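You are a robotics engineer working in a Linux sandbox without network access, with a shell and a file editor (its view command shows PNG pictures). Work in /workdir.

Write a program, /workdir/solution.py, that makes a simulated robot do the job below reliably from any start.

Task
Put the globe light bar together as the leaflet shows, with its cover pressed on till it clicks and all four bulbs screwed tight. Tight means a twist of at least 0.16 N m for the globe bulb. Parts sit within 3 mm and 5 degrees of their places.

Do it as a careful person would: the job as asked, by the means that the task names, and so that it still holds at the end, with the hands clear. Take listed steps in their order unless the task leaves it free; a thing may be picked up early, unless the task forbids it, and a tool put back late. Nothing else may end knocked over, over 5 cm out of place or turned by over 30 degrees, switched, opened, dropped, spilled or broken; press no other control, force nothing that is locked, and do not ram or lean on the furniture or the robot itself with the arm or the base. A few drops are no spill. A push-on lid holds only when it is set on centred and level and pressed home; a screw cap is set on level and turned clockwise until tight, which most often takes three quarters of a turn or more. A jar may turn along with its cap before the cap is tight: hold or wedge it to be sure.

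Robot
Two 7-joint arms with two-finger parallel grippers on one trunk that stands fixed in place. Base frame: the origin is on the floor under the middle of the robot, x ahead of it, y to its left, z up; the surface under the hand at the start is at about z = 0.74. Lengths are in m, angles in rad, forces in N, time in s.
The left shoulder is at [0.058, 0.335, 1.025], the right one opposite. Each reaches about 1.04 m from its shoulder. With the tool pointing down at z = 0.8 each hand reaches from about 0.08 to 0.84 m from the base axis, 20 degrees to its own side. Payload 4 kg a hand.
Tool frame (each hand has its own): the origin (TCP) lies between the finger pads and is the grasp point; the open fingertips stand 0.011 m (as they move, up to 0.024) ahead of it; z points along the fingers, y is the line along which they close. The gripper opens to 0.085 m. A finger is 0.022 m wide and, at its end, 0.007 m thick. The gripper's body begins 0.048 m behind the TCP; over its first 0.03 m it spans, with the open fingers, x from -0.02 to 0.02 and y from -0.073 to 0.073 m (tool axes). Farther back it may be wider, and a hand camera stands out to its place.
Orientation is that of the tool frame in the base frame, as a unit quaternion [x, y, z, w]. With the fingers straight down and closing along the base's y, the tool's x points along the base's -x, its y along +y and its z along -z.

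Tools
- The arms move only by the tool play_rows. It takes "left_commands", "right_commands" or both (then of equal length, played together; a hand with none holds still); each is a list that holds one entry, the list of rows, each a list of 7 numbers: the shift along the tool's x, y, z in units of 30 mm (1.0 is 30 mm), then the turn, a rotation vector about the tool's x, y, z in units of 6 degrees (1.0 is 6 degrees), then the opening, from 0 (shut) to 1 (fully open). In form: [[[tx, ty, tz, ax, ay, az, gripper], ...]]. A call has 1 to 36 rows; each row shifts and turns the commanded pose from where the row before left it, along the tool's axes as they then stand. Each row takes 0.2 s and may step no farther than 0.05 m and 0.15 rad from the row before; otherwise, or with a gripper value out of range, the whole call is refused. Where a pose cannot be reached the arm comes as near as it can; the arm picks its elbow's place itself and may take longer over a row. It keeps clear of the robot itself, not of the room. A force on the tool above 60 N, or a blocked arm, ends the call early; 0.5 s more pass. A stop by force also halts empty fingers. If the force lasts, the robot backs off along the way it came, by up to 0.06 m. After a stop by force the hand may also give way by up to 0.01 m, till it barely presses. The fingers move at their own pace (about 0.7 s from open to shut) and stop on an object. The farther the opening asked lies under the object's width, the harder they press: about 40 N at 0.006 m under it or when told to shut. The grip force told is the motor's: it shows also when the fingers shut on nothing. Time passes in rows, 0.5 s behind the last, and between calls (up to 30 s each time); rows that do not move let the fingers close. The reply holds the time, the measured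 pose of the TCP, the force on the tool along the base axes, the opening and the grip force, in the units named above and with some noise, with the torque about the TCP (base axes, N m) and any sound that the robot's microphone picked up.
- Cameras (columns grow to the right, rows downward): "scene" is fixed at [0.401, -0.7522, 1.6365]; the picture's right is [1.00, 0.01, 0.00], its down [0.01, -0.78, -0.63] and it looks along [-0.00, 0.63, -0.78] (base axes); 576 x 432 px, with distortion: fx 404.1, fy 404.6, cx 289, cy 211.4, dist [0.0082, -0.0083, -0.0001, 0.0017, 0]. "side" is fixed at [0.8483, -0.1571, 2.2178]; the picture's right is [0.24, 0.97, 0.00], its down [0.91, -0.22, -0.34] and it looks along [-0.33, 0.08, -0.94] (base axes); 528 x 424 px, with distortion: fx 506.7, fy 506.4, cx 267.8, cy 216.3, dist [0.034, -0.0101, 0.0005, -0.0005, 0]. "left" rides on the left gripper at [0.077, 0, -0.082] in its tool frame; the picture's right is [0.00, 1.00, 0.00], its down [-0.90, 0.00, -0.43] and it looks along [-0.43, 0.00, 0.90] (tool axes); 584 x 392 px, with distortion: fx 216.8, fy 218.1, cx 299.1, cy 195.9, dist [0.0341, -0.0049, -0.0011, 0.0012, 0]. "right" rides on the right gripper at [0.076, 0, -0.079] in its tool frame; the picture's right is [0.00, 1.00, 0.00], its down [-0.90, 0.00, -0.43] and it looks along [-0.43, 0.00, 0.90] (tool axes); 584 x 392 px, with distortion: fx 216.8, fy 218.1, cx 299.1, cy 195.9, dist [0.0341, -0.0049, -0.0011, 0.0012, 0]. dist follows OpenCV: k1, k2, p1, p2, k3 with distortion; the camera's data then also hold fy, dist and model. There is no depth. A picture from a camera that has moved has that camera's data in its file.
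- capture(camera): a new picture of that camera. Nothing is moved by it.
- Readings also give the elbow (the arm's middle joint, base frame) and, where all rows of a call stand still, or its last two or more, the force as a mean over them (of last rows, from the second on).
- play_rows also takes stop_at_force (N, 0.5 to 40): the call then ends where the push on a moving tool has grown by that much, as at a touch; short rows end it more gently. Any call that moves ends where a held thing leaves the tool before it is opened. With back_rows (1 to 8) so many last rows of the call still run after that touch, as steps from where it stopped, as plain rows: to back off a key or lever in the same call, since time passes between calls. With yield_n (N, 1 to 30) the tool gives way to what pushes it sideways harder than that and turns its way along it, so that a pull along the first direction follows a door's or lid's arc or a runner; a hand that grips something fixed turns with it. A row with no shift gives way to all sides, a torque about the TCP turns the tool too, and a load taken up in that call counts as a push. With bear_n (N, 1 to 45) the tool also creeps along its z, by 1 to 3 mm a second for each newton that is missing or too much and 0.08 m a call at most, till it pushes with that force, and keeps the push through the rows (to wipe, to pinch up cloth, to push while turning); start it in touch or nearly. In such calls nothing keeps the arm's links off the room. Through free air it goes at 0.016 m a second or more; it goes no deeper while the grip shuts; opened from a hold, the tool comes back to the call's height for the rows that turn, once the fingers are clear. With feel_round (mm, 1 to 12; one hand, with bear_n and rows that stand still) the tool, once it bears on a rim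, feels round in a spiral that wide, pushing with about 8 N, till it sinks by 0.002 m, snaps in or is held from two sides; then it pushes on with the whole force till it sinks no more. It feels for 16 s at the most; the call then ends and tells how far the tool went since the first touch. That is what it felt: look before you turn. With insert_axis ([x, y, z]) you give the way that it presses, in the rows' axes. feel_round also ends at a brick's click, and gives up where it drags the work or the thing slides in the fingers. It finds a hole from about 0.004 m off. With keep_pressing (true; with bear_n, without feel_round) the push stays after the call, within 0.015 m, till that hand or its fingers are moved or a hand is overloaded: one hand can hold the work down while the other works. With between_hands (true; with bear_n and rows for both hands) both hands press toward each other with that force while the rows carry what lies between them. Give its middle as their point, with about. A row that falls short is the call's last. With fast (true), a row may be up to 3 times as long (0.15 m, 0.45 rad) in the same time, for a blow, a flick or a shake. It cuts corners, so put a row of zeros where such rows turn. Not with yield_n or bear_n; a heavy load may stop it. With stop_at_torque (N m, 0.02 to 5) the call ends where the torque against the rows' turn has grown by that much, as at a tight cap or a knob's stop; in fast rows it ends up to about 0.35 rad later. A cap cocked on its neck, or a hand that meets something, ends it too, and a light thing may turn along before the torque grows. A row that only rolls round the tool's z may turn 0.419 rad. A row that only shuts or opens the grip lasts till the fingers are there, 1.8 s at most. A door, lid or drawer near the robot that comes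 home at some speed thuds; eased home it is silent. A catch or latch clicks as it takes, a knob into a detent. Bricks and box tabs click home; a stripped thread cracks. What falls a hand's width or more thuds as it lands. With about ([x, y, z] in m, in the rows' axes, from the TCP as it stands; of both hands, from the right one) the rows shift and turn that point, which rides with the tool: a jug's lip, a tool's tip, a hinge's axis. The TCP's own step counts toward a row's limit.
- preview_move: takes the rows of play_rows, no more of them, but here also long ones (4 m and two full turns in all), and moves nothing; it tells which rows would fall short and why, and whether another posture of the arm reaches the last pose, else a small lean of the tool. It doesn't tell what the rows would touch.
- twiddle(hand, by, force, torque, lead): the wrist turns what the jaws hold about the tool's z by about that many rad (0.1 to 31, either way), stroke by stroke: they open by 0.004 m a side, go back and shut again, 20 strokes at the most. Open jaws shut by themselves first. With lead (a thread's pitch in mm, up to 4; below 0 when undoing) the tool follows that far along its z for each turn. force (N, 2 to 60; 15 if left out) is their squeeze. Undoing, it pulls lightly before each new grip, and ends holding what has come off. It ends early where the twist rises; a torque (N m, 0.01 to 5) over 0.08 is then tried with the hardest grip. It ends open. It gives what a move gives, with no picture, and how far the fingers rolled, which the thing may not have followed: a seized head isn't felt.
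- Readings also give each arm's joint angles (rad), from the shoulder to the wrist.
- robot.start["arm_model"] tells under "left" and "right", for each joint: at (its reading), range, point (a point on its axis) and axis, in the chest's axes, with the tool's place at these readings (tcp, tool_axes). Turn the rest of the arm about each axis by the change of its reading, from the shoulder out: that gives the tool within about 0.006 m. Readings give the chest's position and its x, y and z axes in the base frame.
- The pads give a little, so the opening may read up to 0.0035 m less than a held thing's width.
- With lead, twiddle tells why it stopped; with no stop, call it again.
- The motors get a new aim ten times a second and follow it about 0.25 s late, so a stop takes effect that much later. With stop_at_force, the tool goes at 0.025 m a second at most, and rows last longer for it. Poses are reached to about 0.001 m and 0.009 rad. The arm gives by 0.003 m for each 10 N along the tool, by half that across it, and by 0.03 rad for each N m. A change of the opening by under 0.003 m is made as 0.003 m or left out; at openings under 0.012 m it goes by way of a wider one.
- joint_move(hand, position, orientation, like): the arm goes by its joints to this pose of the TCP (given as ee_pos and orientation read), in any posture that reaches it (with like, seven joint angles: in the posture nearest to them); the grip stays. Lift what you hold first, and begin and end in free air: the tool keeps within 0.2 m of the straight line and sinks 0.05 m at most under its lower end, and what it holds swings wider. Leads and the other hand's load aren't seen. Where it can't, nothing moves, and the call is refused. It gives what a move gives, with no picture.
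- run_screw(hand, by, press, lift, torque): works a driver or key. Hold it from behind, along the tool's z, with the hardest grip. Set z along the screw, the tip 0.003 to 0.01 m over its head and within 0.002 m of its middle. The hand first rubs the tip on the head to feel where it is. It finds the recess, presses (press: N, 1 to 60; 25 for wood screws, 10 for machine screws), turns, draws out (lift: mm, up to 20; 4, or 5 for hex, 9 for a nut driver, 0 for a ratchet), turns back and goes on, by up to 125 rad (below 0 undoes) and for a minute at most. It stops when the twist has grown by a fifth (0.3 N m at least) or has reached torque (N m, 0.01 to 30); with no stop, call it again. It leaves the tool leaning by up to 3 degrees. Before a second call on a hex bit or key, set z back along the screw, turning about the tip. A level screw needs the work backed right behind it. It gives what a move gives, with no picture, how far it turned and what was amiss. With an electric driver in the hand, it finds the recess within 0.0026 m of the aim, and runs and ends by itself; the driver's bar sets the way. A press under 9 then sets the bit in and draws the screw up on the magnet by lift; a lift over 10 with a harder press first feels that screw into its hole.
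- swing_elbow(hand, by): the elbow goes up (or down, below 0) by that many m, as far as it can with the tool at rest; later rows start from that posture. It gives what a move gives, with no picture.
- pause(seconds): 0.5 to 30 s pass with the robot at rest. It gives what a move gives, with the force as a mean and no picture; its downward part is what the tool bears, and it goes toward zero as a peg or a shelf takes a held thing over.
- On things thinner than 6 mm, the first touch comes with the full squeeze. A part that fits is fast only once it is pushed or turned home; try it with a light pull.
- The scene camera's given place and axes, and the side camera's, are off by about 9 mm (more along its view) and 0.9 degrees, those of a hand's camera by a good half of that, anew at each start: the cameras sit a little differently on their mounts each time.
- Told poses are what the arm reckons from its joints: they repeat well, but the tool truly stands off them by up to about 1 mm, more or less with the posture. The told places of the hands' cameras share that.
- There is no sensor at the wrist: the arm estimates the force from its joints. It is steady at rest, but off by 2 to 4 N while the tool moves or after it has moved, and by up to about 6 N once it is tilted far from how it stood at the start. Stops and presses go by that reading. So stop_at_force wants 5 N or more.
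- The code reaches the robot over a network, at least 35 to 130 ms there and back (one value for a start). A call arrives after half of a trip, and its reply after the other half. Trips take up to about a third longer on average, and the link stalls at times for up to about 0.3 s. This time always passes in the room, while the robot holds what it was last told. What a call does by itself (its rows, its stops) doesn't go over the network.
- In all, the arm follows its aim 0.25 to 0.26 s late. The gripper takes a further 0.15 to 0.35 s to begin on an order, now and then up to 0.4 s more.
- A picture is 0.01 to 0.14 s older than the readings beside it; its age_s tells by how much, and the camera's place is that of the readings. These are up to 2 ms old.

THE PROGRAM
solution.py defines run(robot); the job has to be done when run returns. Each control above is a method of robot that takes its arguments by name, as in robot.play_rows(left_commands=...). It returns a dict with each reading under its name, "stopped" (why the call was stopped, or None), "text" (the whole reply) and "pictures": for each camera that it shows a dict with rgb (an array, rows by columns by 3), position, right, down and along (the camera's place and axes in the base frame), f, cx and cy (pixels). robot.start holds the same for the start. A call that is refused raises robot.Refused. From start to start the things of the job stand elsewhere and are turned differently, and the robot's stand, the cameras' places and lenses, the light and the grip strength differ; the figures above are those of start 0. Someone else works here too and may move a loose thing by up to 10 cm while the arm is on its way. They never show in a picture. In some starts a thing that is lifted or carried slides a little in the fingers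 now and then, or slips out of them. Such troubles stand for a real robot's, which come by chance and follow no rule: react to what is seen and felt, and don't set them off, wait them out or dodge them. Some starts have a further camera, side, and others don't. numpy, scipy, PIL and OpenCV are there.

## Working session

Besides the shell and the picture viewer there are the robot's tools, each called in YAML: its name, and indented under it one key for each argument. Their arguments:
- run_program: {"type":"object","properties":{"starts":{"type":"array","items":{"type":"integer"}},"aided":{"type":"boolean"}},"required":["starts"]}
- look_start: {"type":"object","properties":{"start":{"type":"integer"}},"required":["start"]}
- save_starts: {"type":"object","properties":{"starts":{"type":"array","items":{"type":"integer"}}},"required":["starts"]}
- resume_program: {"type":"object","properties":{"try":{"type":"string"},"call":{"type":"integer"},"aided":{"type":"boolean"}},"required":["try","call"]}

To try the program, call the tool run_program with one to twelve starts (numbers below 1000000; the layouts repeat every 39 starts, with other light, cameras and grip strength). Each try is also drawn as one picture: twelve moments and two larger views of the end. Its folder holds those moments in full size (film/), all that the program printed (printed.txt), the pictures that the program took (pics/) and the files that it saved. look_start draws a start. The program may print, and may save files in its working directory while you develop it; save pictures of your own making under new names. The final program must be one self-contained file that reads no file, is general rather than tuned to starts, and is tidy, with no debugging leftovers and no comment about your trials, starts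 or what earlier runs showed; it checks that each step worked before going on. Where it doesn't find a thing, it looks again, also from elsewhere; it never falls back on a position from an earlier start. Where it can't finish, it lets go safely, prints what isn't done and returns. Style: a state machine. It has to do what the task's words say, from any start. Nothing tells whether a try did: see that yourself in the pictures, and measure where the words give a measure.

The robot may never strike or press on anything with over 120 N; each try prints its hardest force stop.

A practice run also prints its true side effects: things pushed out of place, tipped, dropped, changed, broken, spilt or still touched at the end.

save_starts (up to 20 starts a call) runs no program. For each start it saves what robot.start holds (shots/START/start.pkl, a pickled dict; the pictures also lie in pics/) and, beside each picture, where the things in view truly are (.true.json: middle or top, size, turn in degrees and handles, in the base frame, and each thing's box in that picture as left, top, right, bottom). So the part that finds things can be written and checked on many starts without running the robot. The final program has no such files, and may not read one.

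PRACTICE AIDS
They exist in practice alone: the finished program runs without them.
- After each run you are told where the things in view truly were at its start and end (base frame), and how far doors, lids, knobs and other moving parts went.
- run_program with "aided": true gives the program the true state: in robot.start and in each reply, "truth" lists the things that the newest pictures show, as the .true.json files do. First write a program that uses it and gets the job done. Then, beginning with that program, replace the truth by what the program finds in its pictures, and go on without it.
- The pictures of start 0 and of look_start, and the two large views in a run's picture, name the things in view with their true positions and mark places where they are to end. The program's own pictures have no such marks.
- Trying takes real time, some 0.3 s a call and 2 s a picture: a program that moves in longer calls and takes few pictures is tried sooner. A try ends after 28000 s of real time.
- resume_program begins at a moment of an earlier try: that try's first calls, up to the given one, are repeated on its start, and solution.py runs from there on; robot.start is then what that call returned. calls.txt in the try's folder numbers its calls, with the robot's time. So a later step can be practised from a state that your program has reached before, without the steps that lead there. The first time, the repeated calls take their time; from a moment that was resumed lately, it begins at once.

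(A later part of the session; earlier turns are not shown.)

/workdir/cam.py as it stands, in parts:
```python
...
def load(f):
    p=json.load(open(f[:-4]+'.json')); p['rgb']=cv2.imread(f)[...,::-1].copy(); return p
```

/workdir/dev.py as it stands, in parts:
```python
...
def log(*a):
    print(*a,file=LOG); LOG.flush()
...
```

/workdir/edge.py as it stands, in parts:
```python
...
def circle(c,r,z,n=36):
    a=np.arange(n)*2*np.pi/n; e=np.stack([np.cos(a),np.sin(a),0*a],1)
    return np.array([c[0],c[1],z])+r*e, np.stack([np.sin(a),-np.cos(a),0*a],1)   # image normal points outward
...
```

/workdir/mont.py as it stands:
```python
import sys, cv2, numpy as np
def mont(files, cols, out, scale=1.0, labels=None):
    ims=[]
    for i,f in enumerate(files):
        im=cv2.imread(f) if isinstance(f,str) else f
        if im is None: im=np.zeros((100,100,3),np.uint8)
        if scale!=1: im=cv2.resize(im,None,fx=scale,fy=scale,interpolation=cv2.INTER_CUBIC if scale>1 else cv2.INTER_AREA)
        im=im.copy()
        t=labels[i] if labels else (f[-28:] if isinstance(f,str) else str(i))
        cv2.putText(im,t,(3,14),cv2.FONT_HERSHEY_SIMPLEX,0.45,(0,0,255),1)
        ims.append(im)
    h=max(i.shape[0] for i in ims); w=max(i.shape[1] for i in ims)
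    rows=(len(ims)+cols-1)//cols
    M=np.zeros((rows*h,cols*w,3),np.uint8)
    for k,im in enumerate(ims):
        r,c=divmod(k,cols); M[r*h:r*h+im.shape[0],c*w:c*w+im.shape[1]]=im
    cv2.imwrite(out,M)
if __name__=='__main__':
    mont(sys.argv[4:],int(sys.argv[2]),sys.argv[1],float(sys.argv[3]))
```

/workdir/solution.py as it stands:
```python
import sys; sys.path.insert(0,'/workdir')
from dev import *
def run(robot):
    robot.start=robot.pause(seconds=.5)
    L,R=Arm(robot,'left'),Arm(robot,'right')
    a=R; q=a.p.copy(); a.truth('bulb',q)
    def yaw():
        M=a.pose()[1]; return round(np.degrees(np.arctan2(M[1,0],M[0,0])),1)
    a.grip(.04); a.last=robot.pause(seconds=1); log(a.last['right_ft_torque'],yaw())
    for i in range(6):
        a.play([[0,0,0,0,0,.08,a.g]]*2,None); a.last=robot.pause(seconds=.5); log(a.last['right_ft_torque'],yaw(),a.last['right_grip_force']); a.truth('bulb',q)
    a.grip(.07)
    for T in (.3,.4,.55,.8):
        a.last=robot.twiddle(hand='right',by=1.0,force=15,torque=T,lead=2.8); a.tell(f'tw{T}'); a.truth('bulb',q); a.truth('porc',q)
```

```bash
cd /workdir
python3 - <<'E'
from cam import *
from mont import mont
import glob
ims=[]
for s in range(39):
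  o=[]
  for c in('left','right','scene'):
    p=load(f'shots/{s}/pics/000_{c}.png'); a=p['rgb'].astype(np.float32); 
    l=np.log(a+8); g=l[...,1]-(l[...,0]+l[...,2])/2
    m=(l[...,1]-l[...,0]>.12)&(l[...,1]-l[...,2]>.03)&(a[...,1]>25)
    med=np.median(a[m],0); o.append(f"{med.astype(int)} {np.percentile(g[m],[3,50]).round(2)}")
    if c!='scene' and s%3==0: ims.append(np.hstack([a[:260,:,::-1].astype(np.uint8),cv2.cvtColor(np.clip(g[:260]/np.median(g[m])*150+40,0,255).astype(np.uint8),cv2.COLOR_GRAY2BGR)]))
  if s%3==0: print(s,*o)
mont(ims[:18],3,'v/a.png',.55)
E
```

```text
0 [138 180 141] [0.16 0.24] [60 82 62] [0.18 0.27] [52 71 53] [0.17 0.26]
3 [ 85 109  77] [0.18 0.28] [72 92 62] [0.18 0.28] [66 88 61] [0.23 0.28]
6 [ 69 101  77] [0.16 0.29] [57 76 56] [0.17 0.29] [61 82 61] [0.19 0.26]
9 [ 87 116  86] [0.18 0.27] [64 90 64] [0.2 0.3] [59 80 56] [0.21 0.3 ]
numpy/_core/fromnumeric.py:3860: RuntimeWarning: Mean of empty slice.
  return _methods._mean(a, axis=axis, dtype=dtype,
numpy/_core/_methods.py:136: RuntimeWarning: invalid value encountered in divide
  ret = um.true_divide(
<stdin>:11: RuntimeWarning: invalid value encountered in cast
Traceback (most recent call last):
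  File "<stdin>", line 11, in <module>
IndexError: index -1 is out of bounds for axis 0 with size 0
```

View /workdir/v/a.png

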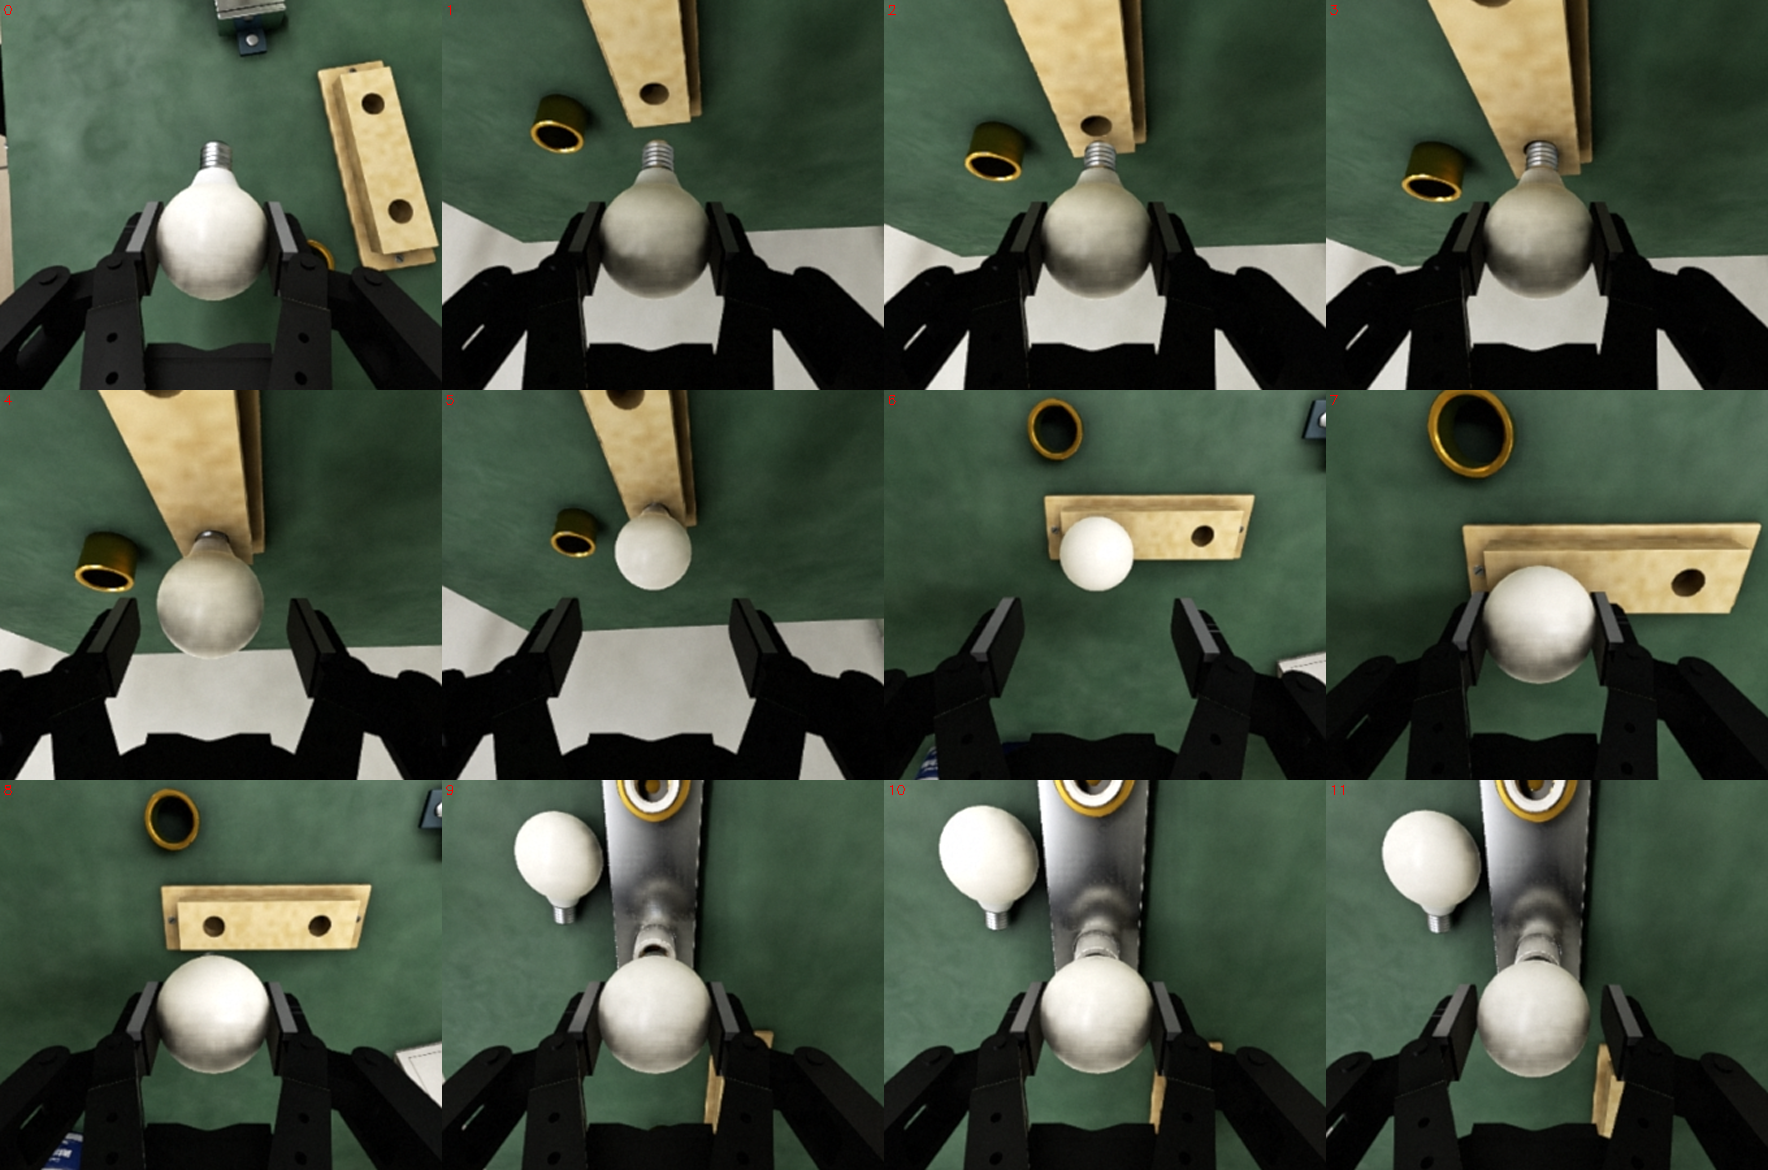

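```bash
cd /workdir; python3 - <<'E' 2>&1 | tail -20
from cam import *
from mont import mont
import glob
ims=[];lab=[]
for s in range(39):
  for c in('left','right','scene','side'):
    p=load(f'shots/{s}/pics/000_{c}.png'); a=p['rgb'].astype(np.float32); 
    l=np.log(a+8); g=l[...,1]-(l[...,0]+l[...,2])/2
    m=(l[...,1]-l[...,0]>.12)&(l[...,1]-l[...,2]>.03)&(a[...,1]>25)
    if m.mean()<.1: print(s,c,m.mean().round(3),a.mean((0,1)).round(),a.std().round())
    if c=='left': ims.append(p['rgb'][:300,:,::-1]);lab.append(str(s))
mont(ims,6,'v/a.png',.5,lab)
E
```

```text
10 left 0.0 [92. 73. 46.] 50.0
```

View /workdir/v/a.png

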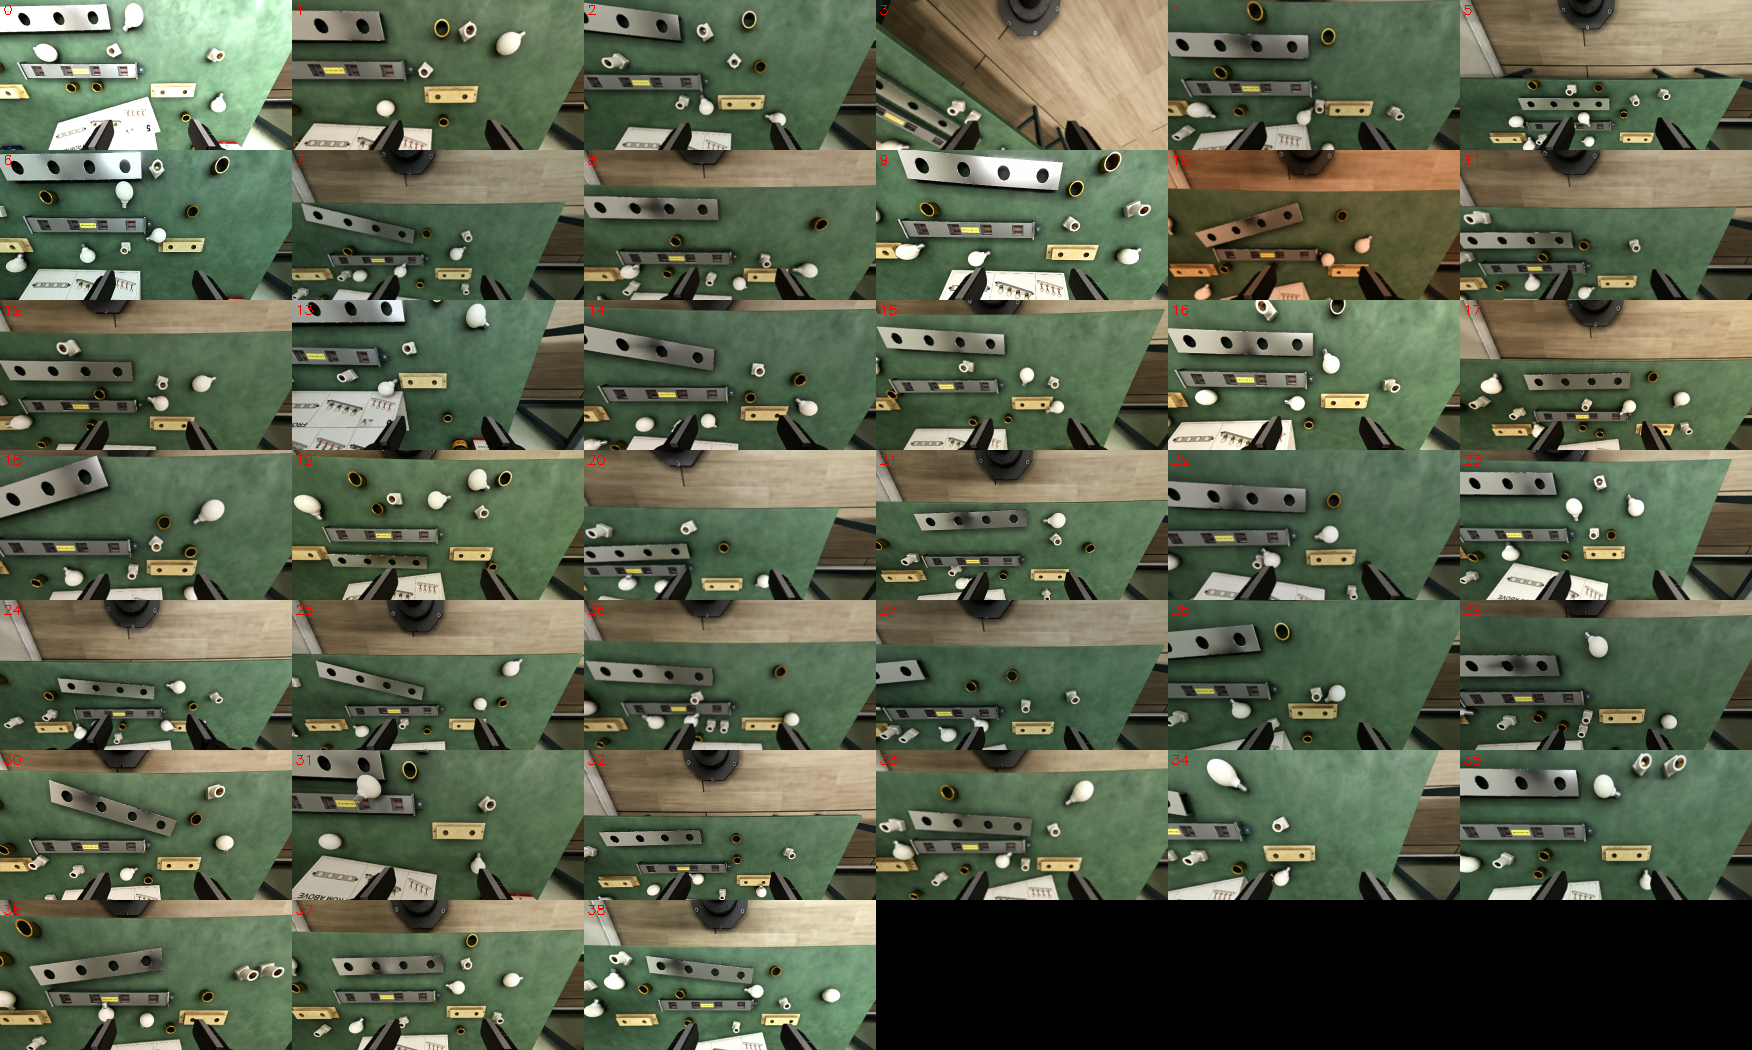

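```bash
mkdir -p /workdir/src; cd /workdir; cat > src/00_head.py <<'E'
"""Assemble the globe light bar: lampholders, cover, sleeves, bulbs.

The hand cameras are calibrated on the bar's own channel. Every part is found
by fitting an edge model to the pictures, looked at again before it is gripped,
measured in the fingers, and set into its place under a force stop.
Poses are 4 x 4 matrices in the base frame; lengths are in m, angles in rad.
"""
import itertools
from dataclasses import dataclass, field

import cv2
import numpy as np
from scipy.spatial.transform import Rotation

# ---------------------------------------------------------------- dimensions

TABLE = 0.74
BAR_TOP = 0.020          # heights on the bar are given above the table
POCKET_FLOOR = 0.004
COVER_SEAT = 0.002
COVER_HEIGHT = 0.021
HOLDER_HEIGHT = 0.044
FOOT_HEIGHT = 0.016
SLEEVE_HEIGHT = 0.026
GLOBE = 0.025            # radius; a bulb's origin is the middle of its globe
BULB_TIP = 0.052
SLOTS = (-0.1425, -0.0475, 0.0475, 0.1425)
WIDTH = {"holder": 0.027, "sleeve": 0.036, "cover": 0.056, "bulb": 0.050}
FULL_GAP = 0.085

UP = np.array([0.0, 0.0, 1.0])


# ------------------------------------------------------------------ geometry

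def unit(v):
    return v / (np.linalg.norm(v, axis=-1, keepdims=True) + 1e-12)


def wrap(angle, period=2 * np.pi):
    return (angle + period / 2) % period - period / 2


def turn(vector):
    return Rotation.from_rotvec(vector).as_matrix()


def turn_between(a, b):
    """The smallest rotation that takes the direction a to b."""
    axis = np.cross(a, b)
    return turn(unit(axis) * np.arctan2(np.linalg.norm(axis), a @ b))


def angle_of(rotation):
    return np.arccos(np.clip((np.trace(rotation[:3, :3]) - 1) / 2, -1, 1))


def pose(point=(0, 0, 0), rotation=None):
    matrix = np.eye(4)
    matrix[:3, 3] = point
    if rotation is not None:
        matrix[:3, :3] = rotation
    return matrix


def flat_pose(x, y, z, yaw):
    return pose((x, y, z), turn(UP * yaw))


def yaw_of(frame):
    return np.arctan2(frame[1, 0], frame[0, 0])


def tilt_of(frame):
    return np.arccos(np.clip(frame[2, 2], -1, 1))


def inverse(frame):
    return pose(-frame[:3, 3] @ frame[:3, :3], frame[:3, :3].T)


def shifted(frame, offset):
    return pose(frame[:3, 3] + offset, frame[:3, :3])


def apply(frame, points):
    return np.asarray(points) @ frame[:3, :3].T + frame[:3, 3]


def local(frame, points):
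    return (np.asarray(points) - frame[:3, 3]) @ frame[:3, :3]


def apart(a, b):
    return np.linalg.norm(a[:3, 3] - b[:3, 3])


def box_distance(points, low, high):
    q = np.maximum(np.array(low) - points, points - np.array(high))
    return np.linalg.norm(np.maximum(q, 0), axis=-1) + np.minimum(q.max(-1), 0)


def rod_distance(points, radius, low, high):
    radial = np.hypot(points[..., 0], points[..., 1]) - radius
    axial = np.maximum(low - points[..., 2], points[..., 2] - high)
    outside = np.hypot(np.maximum(radial, 0), np.maximum(axial, 0))
    return outside + np.minimum(np.maximum(radial, axial), 0)


def solid_distance(kind, p):
    """Signed distance from points, in a thing's own frame, to its body."""
    if kind == "holder":
        return np.minimum(box_distance(p, (-0.016, -0.016, 0), (0.016, 0.016, FOOT_HEIGHT)),
                          rod_distance(p, 0.0135, 0, HOLDER_HEIGHT))
    if kind == "sleeve":
        return rod_distance(p, 0.018, 0, SLEEVE_HEIGHT)
    if kind == "bulb":
        neck = 0.0085 + 0.45 * np.clip(p[..., 2] + 0.033, 0, 0.014)
        return np.minimum.reduce([np.linalg.norm(p, axis=-1) - GLOBE,
                                  rod_distance(p, neck, -0.033, -0.019),
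                                  rod_distance(p, 0.007, -BULB_TIP, 0)])
    if kind == "cover":
        return box_distance(p, (-0.186, -0.028, 0), (0.186, 0.028, COVER_HEIGHT))
    if kind == "bar":
        p = np.concatenate([np.abs(p[..., :2]), p[..., 2:]], -1)
        return np.minimum.reduce([box_distance(p, (-1, -1, 0), (0.19, 0.0236, BAR_TOP)),
                                  box_distance(p, (0.187, -1, 0), (0.192, 0.028, 0.029)),
                                  box_distance(p, (-1, -1, 0), (0.215, 0.013, 0.006))])
    if kind == "rack":
        return np.minimum(box_distance(p, (-0.07, -0.02, 0), (0.07, 0.02, 0.023)),
                          box_distance(p, (-0.084, -0.029, 0), (0.084, 0.029, 0.004)))
    slope = (p[..., 2] * 0.193 - (p[..., 1] + 0.0965) * 0.265) / 0.328
    return np.maximum(box_distance(p, (-0.21, -0.0965, 0), (0.21, 0.0965, 0.265)), slope)


def tip_ahead(gap):
    """How far the fingertips stand ahead of the TCP at this opening."""
    return 0.011 + np.sqrt(0.05715 ** 2 - (gap / 2 - 0.0056) ** 2) - 0.04365


def hand_boxes(gap):
    """The hand as boxes (low corner, high corner) in the tool frame, fingers first."""
    half, tip = gap / 2, tip_ahead(gap)
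    boxes = []
    for width, inner, outer, back, front in (
            (0.011, half, half + 0.007, tip - 0.016, tip),
            (0.011, half, half + 0.012, tip - 0.038, tip - 0.016),
            (0.0195, half - 0.002, half + 0.027, tip - 0.062, tip - 0.038),
            (0.0195, 0.0, 0.052 + half / 2, -0.1, min(tip - 0.058, -0.044))):
        boxes.append(((-width, inner, back), (width, outer, front)))
        boxes.append(((-width, -outer, back), (width, -inner, front)))
    return boxes + [((-0.038, -0.038, -0.15), (0.038, 0.038, -0.075)),
                    ((0.035, -0.024, -0.128), (0.105, 0.024, -0.07)),
                    ((-0.085, -0.025, -0.135), (-0.035, 0.025, -0.075)),
                    ((0.035, -0.048, -0.185), (0.085, 0.048, -0.14)),
                    ((-0.046, -0.046, -0.37), (0.046, 0.046, -0.14))]


def corners(low, high):
    return np.array(list(itertools.product(*zip(low, high))))


E
cat > src/10_view.py <<'E'
# ------------------------------------------------------------------ pictures

MAT_COLOUR = np.array([62.0, 86.0, 62.0])


def ramp(values, low, high):
    return np.clip((values - low) / (high - low), 0, 1)


def blur(image, sigma):
    return cv2.GaussianBlur(image, (0, 0), sigma)


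def read(image, pixels, interpolation=cv2.INTER_LINEAR):
    """The image's values at an array of (column, row) places; zero outside it."""
    grid = np.nan_to_num(np.atleast_2d(pixels)).astype(np.float32)
    grid = grid.reshape(grid.shape[0], -1, 2)
    values = cv2.remap(image, grid[..., 0], grid[..., 1], interpolation)
    return values.reshape(np.shape(pixels)[:-1] + image.shape[2:])


def balance(rgb):
    """Scale the colours so that the mat, the greenest wide area, has its own colour."""
    image = rgb.astype(np.float32)
    pixels = blur(image, 1.5)[::4, ::4].reshape(-1, 3)
    pixels = pixels[(pixels.min(1) > 14) & (pixels.max(1) < 245)]
    if len(pixels) < 100:
        return image
    green = np.log(pixels + 4) @ [-0.5, 1, -0.5]
    mat = np.median(pixels[green > np.percentile(green, 93) - 0.12], 0)
    return image * (MAT_COLOUR / mat).astype(np.float32)


class View:
    """One picture with its camera, and maps of what its colours stand for."""

    def __init__(self, picture, mount=None, tool=None, gap=FULL_GAP):
        axes = np.column_stack([picture["right"], picture["down"], picture["along"]])
        self.told = pose(picture["position"], Rotation.from_matrix(axes).as_matrix())
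        self.tool, self.gap = tool, gap
        self.lens = np.array([[picture["f"], 0, picture["cx"]],
                              [0, picture.get("fy", picture["f"]), picture["cy"]], [0, 0, 1]])
        self.dist = np.array(picture.get("dist", np.zeros(5)), float)
        self.image = balance(picture["rgb"])
        red, green, blue = np.log(blur(self.image, 0.7) + 10).transpose(2, 0, 1)
        self.mat = ramp(np.minimum(green - red, green - blue), 0.08, 0.18)
        self.warm = ramp((red + green) / 2 - blue, 0.22, 0.45) * (1 - self.mat)
        self.white = ramp(self.image.min(2), 70, 150) * (1 - self.warm) * (1 - self.mat)
        self.remount(np.eye(4) if mount is None else mount)

    def remount(self, mount):
        """Set how far the camera truly sits from its told place, and mask the own hand."""
        self.frame = self.told @ mount
        self.eye = self.frame[:3, 3]
        self.clear = np.zeros(self.mat.shape, np.float32)
        self.clear[3:-3, 3:-3] = 1
        if self.tool is not None:
            for low, high in hand_boxes(self.gap)[:9]:
                outline = self.project(apply(self.tool, corners(low, high)))
                hull = cv2.convexHull(np.round(outline).astype(np.int32))
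                cv2.fillConvexPoly(self.clear, hull, 0)
            self.clear = cv2.erode(self.clear, np.ones((5, 5), np.uint8))

    def project(self, points, frame=None):
        q = local(self.frame if frame is None else frame, points)
        depth = np.maximum(q[..., 2], 1e-3)
        x, y = np.clip(q[..., 0] / depth, -9, 9), np.clip(q[..., 1] / depth, -9, 9)
        k1, k2, p1, p2, k3 = self.dist
        r2 = np.minimum(x * x + y * y, 4.0)
        radial = 1 + r2 * (k1 + r2 * (k2 + r2 * k3))
        u = x * radial + 2 * p1 * x * y + p2 * (r2 + 2 * x * x)
        v = y * radial + 2 * p2 * x * y + p1 * (r2 + 2 * y * y)
        return np.stack([u, v], -1) * np.diag(self.lens)[:2] + self.lens[:2, 2]

    def value(self, image, points):
        return read(image, self.project(points))

    def shows(self, points):
        return self.value(self.clear, points) > 0.99

    def scale(self, point):
        """Metres per pixel at a point."""
        return np.linalg.norm(point - self.eye) / self.lens[0, 0]


class Plan:
    """A square grid on a level plane, onto which pictures are laid flat."""

    def __init__(self, middle, half, step, height):
        ticks = np.arange(-half, half, step)
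        x, y = np.meshgrid(middle[0] + ticks, middle[1] + ticks, indexing="ij")
        self.points = np.stack([x, y, np.full_like(x, TABLE + height)], -1)
        self.step = step

    def lay(self, view, *images):
        pixels = view.project(self.points)
        return [read(image, pixels) for image in images]

    def ring(self, image, radius, count=12):
        """For each cell, the image's values on a circle round it."""
        angles = np.arange(count) * 2 * np.pi / count
        moves = radius / self.step * np.column_stack([np.cos(angles), np.sin(angles)])
        return np.stack([cv2.warpAffine(image, np.float32([[1, 0, a], [0, 1, b]]), image.shape)
                         for a, b in moves])

    def peaks(self, score, least, spacing, most=8):
        """The grid indices of the highest separate maxima."""
        score, found = score.copy(), []
        while len(found) < most and score.max() > least:
            i, j = np.unravel_index(score.argmax(), score.shape)
            found.append((i, j))
            cv2.circle(score, (int(j), int(i)), int(spacing / self.step), -9, -1)
        return found

    def match(self, layers, seen, template, reach, yaws):
        """Best score and yaw per cell of a template, given as (layer, region, sign) terms."""
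        ticks = np.arange(-int(reach / self.step), int(reach / self.step) + 1) * self.step
        x, y = np.meshgrid(ticks, ticks, indexing="ij")
        best, best_yaw = np.full(seen.shape, -9, np.float32), np.zeros(seen.shape)
        for yaw in yaws:
            u, v = x * np.cos(yaw) + y * np.sin(yaw), y * np.cos(yaw) - x * np.sin(yaw)
            score = 0
            for name, region, weight in template(np.abs(u), np.abs(v)):
                kernel = region.astype(np.float32) * weight / region.sum()
                score = score + cv2.filter2D((2 * layers[name] - 1) * seen, -1, kernel,
                                             borderType=cv2.BORDER_CONSTANT)
            best_yaw[score > best] = yaw
            best = np.maximum(best, score)
        return best, best_yaw


E
cat > build.py <<'E'
import glob,sys
src=''.join(open(f).read() for f in sorted(glob.glob('/workdir/src/*.py')))
open('/workdir/core.py','w').write(src)
if len(sys.argv)>1:
    if sys.argv[1]=='final': open('/workdir/solution.py','w').write(src.rstrip()+'\n')
    else: open('/workdir/solution.py','w').write(src+'\n'+open(sys.argv[1]).read())
E
python3 build.py; cat > t_hand.py <<'E'
from core import *
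import pickle
from mont import mont
ims=[]
def tool(st,h): return pose(st[h+'_ee_pos'],Rotation.from_quat(st[h+'_orientation']).as_matrix())
for s,cam,h in((5,'scene','left'),(7,'scene','left'),(4,'scene','right'),(3,'scene','left'),(8,'scene','left'),(6,'scene','left')):
    st=pickle.load(open(f'shots/{s}/start.pkl','rb')); v=View(st['pictures'][cam])
    h=min(('left','right'),key=lambda h:np.linalg.norm(np.array(st[h+'_ee_pos'])-v.eye)); T=tool(st,h)
    c=v.project(apply(T,[0,0,-.1])); k=3
    M=np.float32([[k,0,280-k*c[0]],[0,k,280-k*c[1]]]); im=cv2.warpAffine(st['pictures'][cam]['rgb'][...,::-1].copy(),M,(560,520),flags=cv2.INTER_CUBIC)
    im=(255*(im/255)**.6).astype(np.uint8)
    for lo,hi in hand_boxes(.085):
        p=(v.project(apply(T,corners(lo,hi)))-c)*k+280; cv2.polylines(im,[cv2.convexHull(p.astype(np.int32))],True,(0,0,255),1)
    ims.append(im)
mont(ims,3,'v/a.png')
E
python3 t_hand.py
```

```text
(no output)
```

View /workdir/v/a.png

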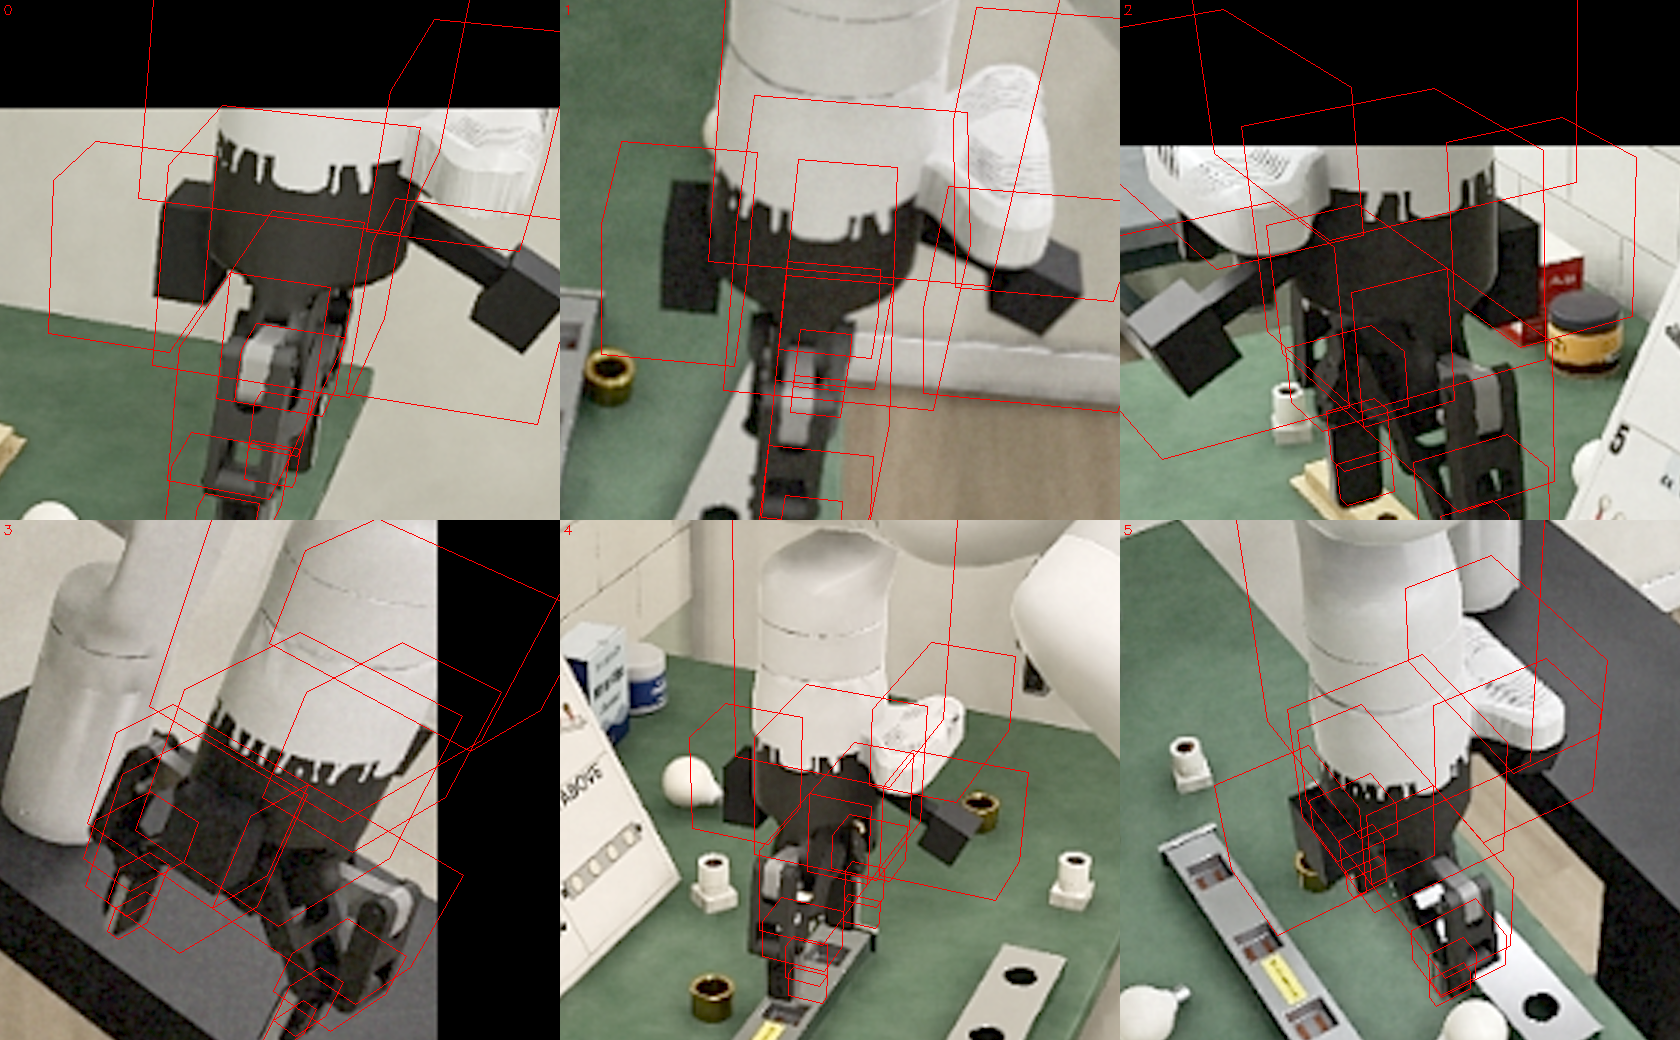

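```bash
cd /workdir && ls && cat build.py && cat src/00_head.py
```

```text
__pycache__
ba0.py
build.py
c0.npy
cam.py
core.py
dev.py
edge.py
meas.py
mont.py
pics
plotlay.py
runs
shots
solution.py
src
start0
t_hand.py
tab.py
v
import glob,sys
src=''.join(open(f).read() for f in sorted(glob.glob('/workdir/src/*.py')))
open('/workdir/core.py','w').write(src)
if len(sys.argv)>1:
    if sys.argv[1]=='final': open('/workdir/solution.py','w').write(src.rstrip()+'\n')
    else: open('/workdir/solution.py','w').write(src+'\n'+open(sys.argv[1]).read())
"""Assemble the globe light bar: lampholders, cover, sleeves, bulbs.

The hand cameras are calibrated on the bar's own channel. Every part is found
by fitting an edge model to the pictures, looked at again before it is gripped,
measured in the fingers, and set into its place under a force stop.
Poses are 4 x 4 matrices in the base frame; lengths are in m, angles in rad.
"""
import itertools
from dataclasses import dataclass, field

import cv2
import numpy as np
from scipy.spatial.transform import Rotation

# ---------------------------------------------------------------- dimensions

TABLE = 0.74
BAR_TOP = 0.020          # heights on the bar are given above the table
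POCKET_FLOOR = 0.004
COVER_SEAT = 0.002
COVER_HEIGHT = 0.021
HOLDER_HEIGHT = 0.044
FOOT_HEIGHT = 0.016
SLEEVE_HEIGHT = 0.026
GLOBE = 0.025            # radius; a bulb's origin is the middle of its globe
BULB_TIP = 0.052
SLOTS = (-0.1425, -0.0475, 0.0475, 0.1425)
WIDTH = {"holder": 0.027, "sleeve": 0.036, "cover": 0.056, "bulb": 0.050}
FULL_GAP = 0.085

UP = np.array([0.0, 0.0, 1.0])


# ------------------------------------------------------------------ geometry

def unit(v):
    return v / (np.linalg.norm(v, axis=-1, keepdims=True) + 1e-12)


def wrap(angle, period=2 * np.pi):
    return (angle + period / 2) % period - period / 2


def turn(vector):
    return Rotation.from_rotvec(vector).as_matrix()


def turn_between(a, b):
    """The smallest rotation that takes the direction a to b."""
    axis = np.cross(a, b)
    return turn(unit(axis) * np.arctan2(np.linalg.norm(axis), a @ b))


def angle_of(rotation):
    return np.arccos(np.clip((np.trace(rotation[:3, :3]) - 1) / 2, -1, 1))


def pose(point=(0, 0, 0), rotation=None):
    matrix = np.eye(4)
    matrix[:3, 3] = point
    if rotation is not None:
        matrix[:3, :3] = rotation
    return matrix


def flat_pose(x, y, z, yaw):
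    return pose((x, y, z), turn(UP * yaw))


def yaw_of(frame):
    return np.arctan2(frame[1, 0], frame[0, 0])


def tilt_of(frame):
    return np.arccos(np.clip(frame[2, 2], -1, 1))


def inverse(frame):
    return pose(-frame[:3, 3] @ frame[:3, :3], frame[:3, :3].T)


def shifted(frame, offset):
    return pose(frame[:3, 3] + offset, frame[:3, :3])


def apply(frame, points):
    return np.asarray(points) @ frame[:3, :3].T + frame[:3, 3]


def local(frame, points):
    return (np.asarray(points) - frame[:3, 3]) @ frame[:3, :3]


def apart(a, b):
    return np.linalg.norm(a[:3, 3] - b[:3, 3])


def box_distance(points, low, high):
    q = np.maximum(np.array(low) - points, points - np.array(high))
    return np.linalg.norm(np.maximum(q, 0), axis=-1) + np.minimum(q.max(-1), 0)


def rod_distance(points, radius, low, high):
    radial = np.hypot(points[..., 0], points[..., 1]) - radius
    axial = np.maximum(low - points[..., 2], points[..., 2] - high)
    outside = np.hypot(np.maximum(radial, 0), np.maximum(axial, 0))
    return outside + np.minimum(np.maximum(radial, axial), 0)


def solid_distance(kind, p):
    """Signed distance from points, in a thing's own frame, to its body."""
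    if kind == "holder":
        return np.minimum(box_distance(p, (-0.016, -0.016, 0), (0.016, 0.016, FOOT_HEIGHT)),
                          rod_distance(p, 0.0135, 0, HOLDER_HEIGHT))
    if kind == "sleeve":
        return rod_distance(p, 0.018, 0, SLEEVE_HEIGHT)
    if kind == "bulb":
        neck = 0.0085 + 0.45 * np.clip(p[..., 2] + 0.033, 0, 0.014)
        return np.minimum.reduce([np.linalg.norm(p, axis=-1) - GLOBE,
                                  rod_distance(p, neck, -0.033, -0.019),
                                  rod_distance(p, 0.007, -BULB_TIP, 0)])
    if kind == "cover":
        return box_distance(p, (-0.186, -0.028, 0), (0.186, 0.028, COVER_HEIGHT))
    if kind == "bar":
        p = np.concatenate([np.abs(p[..., :2]), p[..., 2:]], -1)
        return np.minimum.reduce([box_distance(p, (-1, -1, 0), (0.19, 0.0236, BAR_TOP)),
                                  box_distance(p, (0.187, -1, 0), (0.192, 0.028, 0.029)),
                                  box_distance(p, (-1, -1, 0), (0.215, 0.013, 0.006))])
    if kind == "rack":
        return np.minimum(box_distance(p, (-0.07, -0.02, 0), (0.07, 0.02, 0.023)),
                          box_distance(p, (-0.084, -0.029, 0), (0.084, 0.029, 0.004)))
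    slope = (p[..., 2] * 0.193 - (p[..., 1] + 0.0965) * 0.265) / 0.328
    return np.maximum(box_distance(p, (-0.21, -0.0965, 0), (0.21, 0.0965, 0.265)), slope)


def tip_ahead(gap):
    """How far the fingertips stand ahead of the TCP at this opening."""
    return 0.011 + np.sqrt(0.05715 ** 2 - (gap / 2 - 0.0056) ** 2) - 0.04365


def hand_boxes(gap):
    """The hand as boxes (low corner, high corner) in the tool frame, fingers first."""
    half, tip = gap / 2, tip_ahead(gap)
    boxes = []
    for width, inner, outer, back, front in (
            (0.011, half, half + 0.007, tip - 0.016, tip),
            (0.011, half, half + 0.012, tip - 0.038, tip - 0.016),
            (0.0195, half - 0.002, half + 0.027, tip - 0.062, tip - 0.038),
            (0.0195, 0.0, 0.052 + half / 2, -0.1, min(tip - 0.058, -0.044))):
        boxes.append(((-width, inner, back), (width, outer, front)))
        boxes.append(((-width, -outer, back), (width, -inner, front)))
    return boxes + [((-0.038, -0.038, -0.15), (0.038, 0.038, -0.075)),
                    ((0.035, -0.024, -0.128), (0.105, 0.024, -0.07)),
                    ((-0.085, -0.025, -0.135), (-0.035, 0.025, -0.075)),
                    ((0.035, -0.048, -0.185), (0.085, 0.048, -0.14)),
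                    ((-0.046, -0.046, -0.37), (0.046, 0.046, -0.14))]


def corners(low, high):
    return np.array(list(itertools.product(*zip(low, high))))
```

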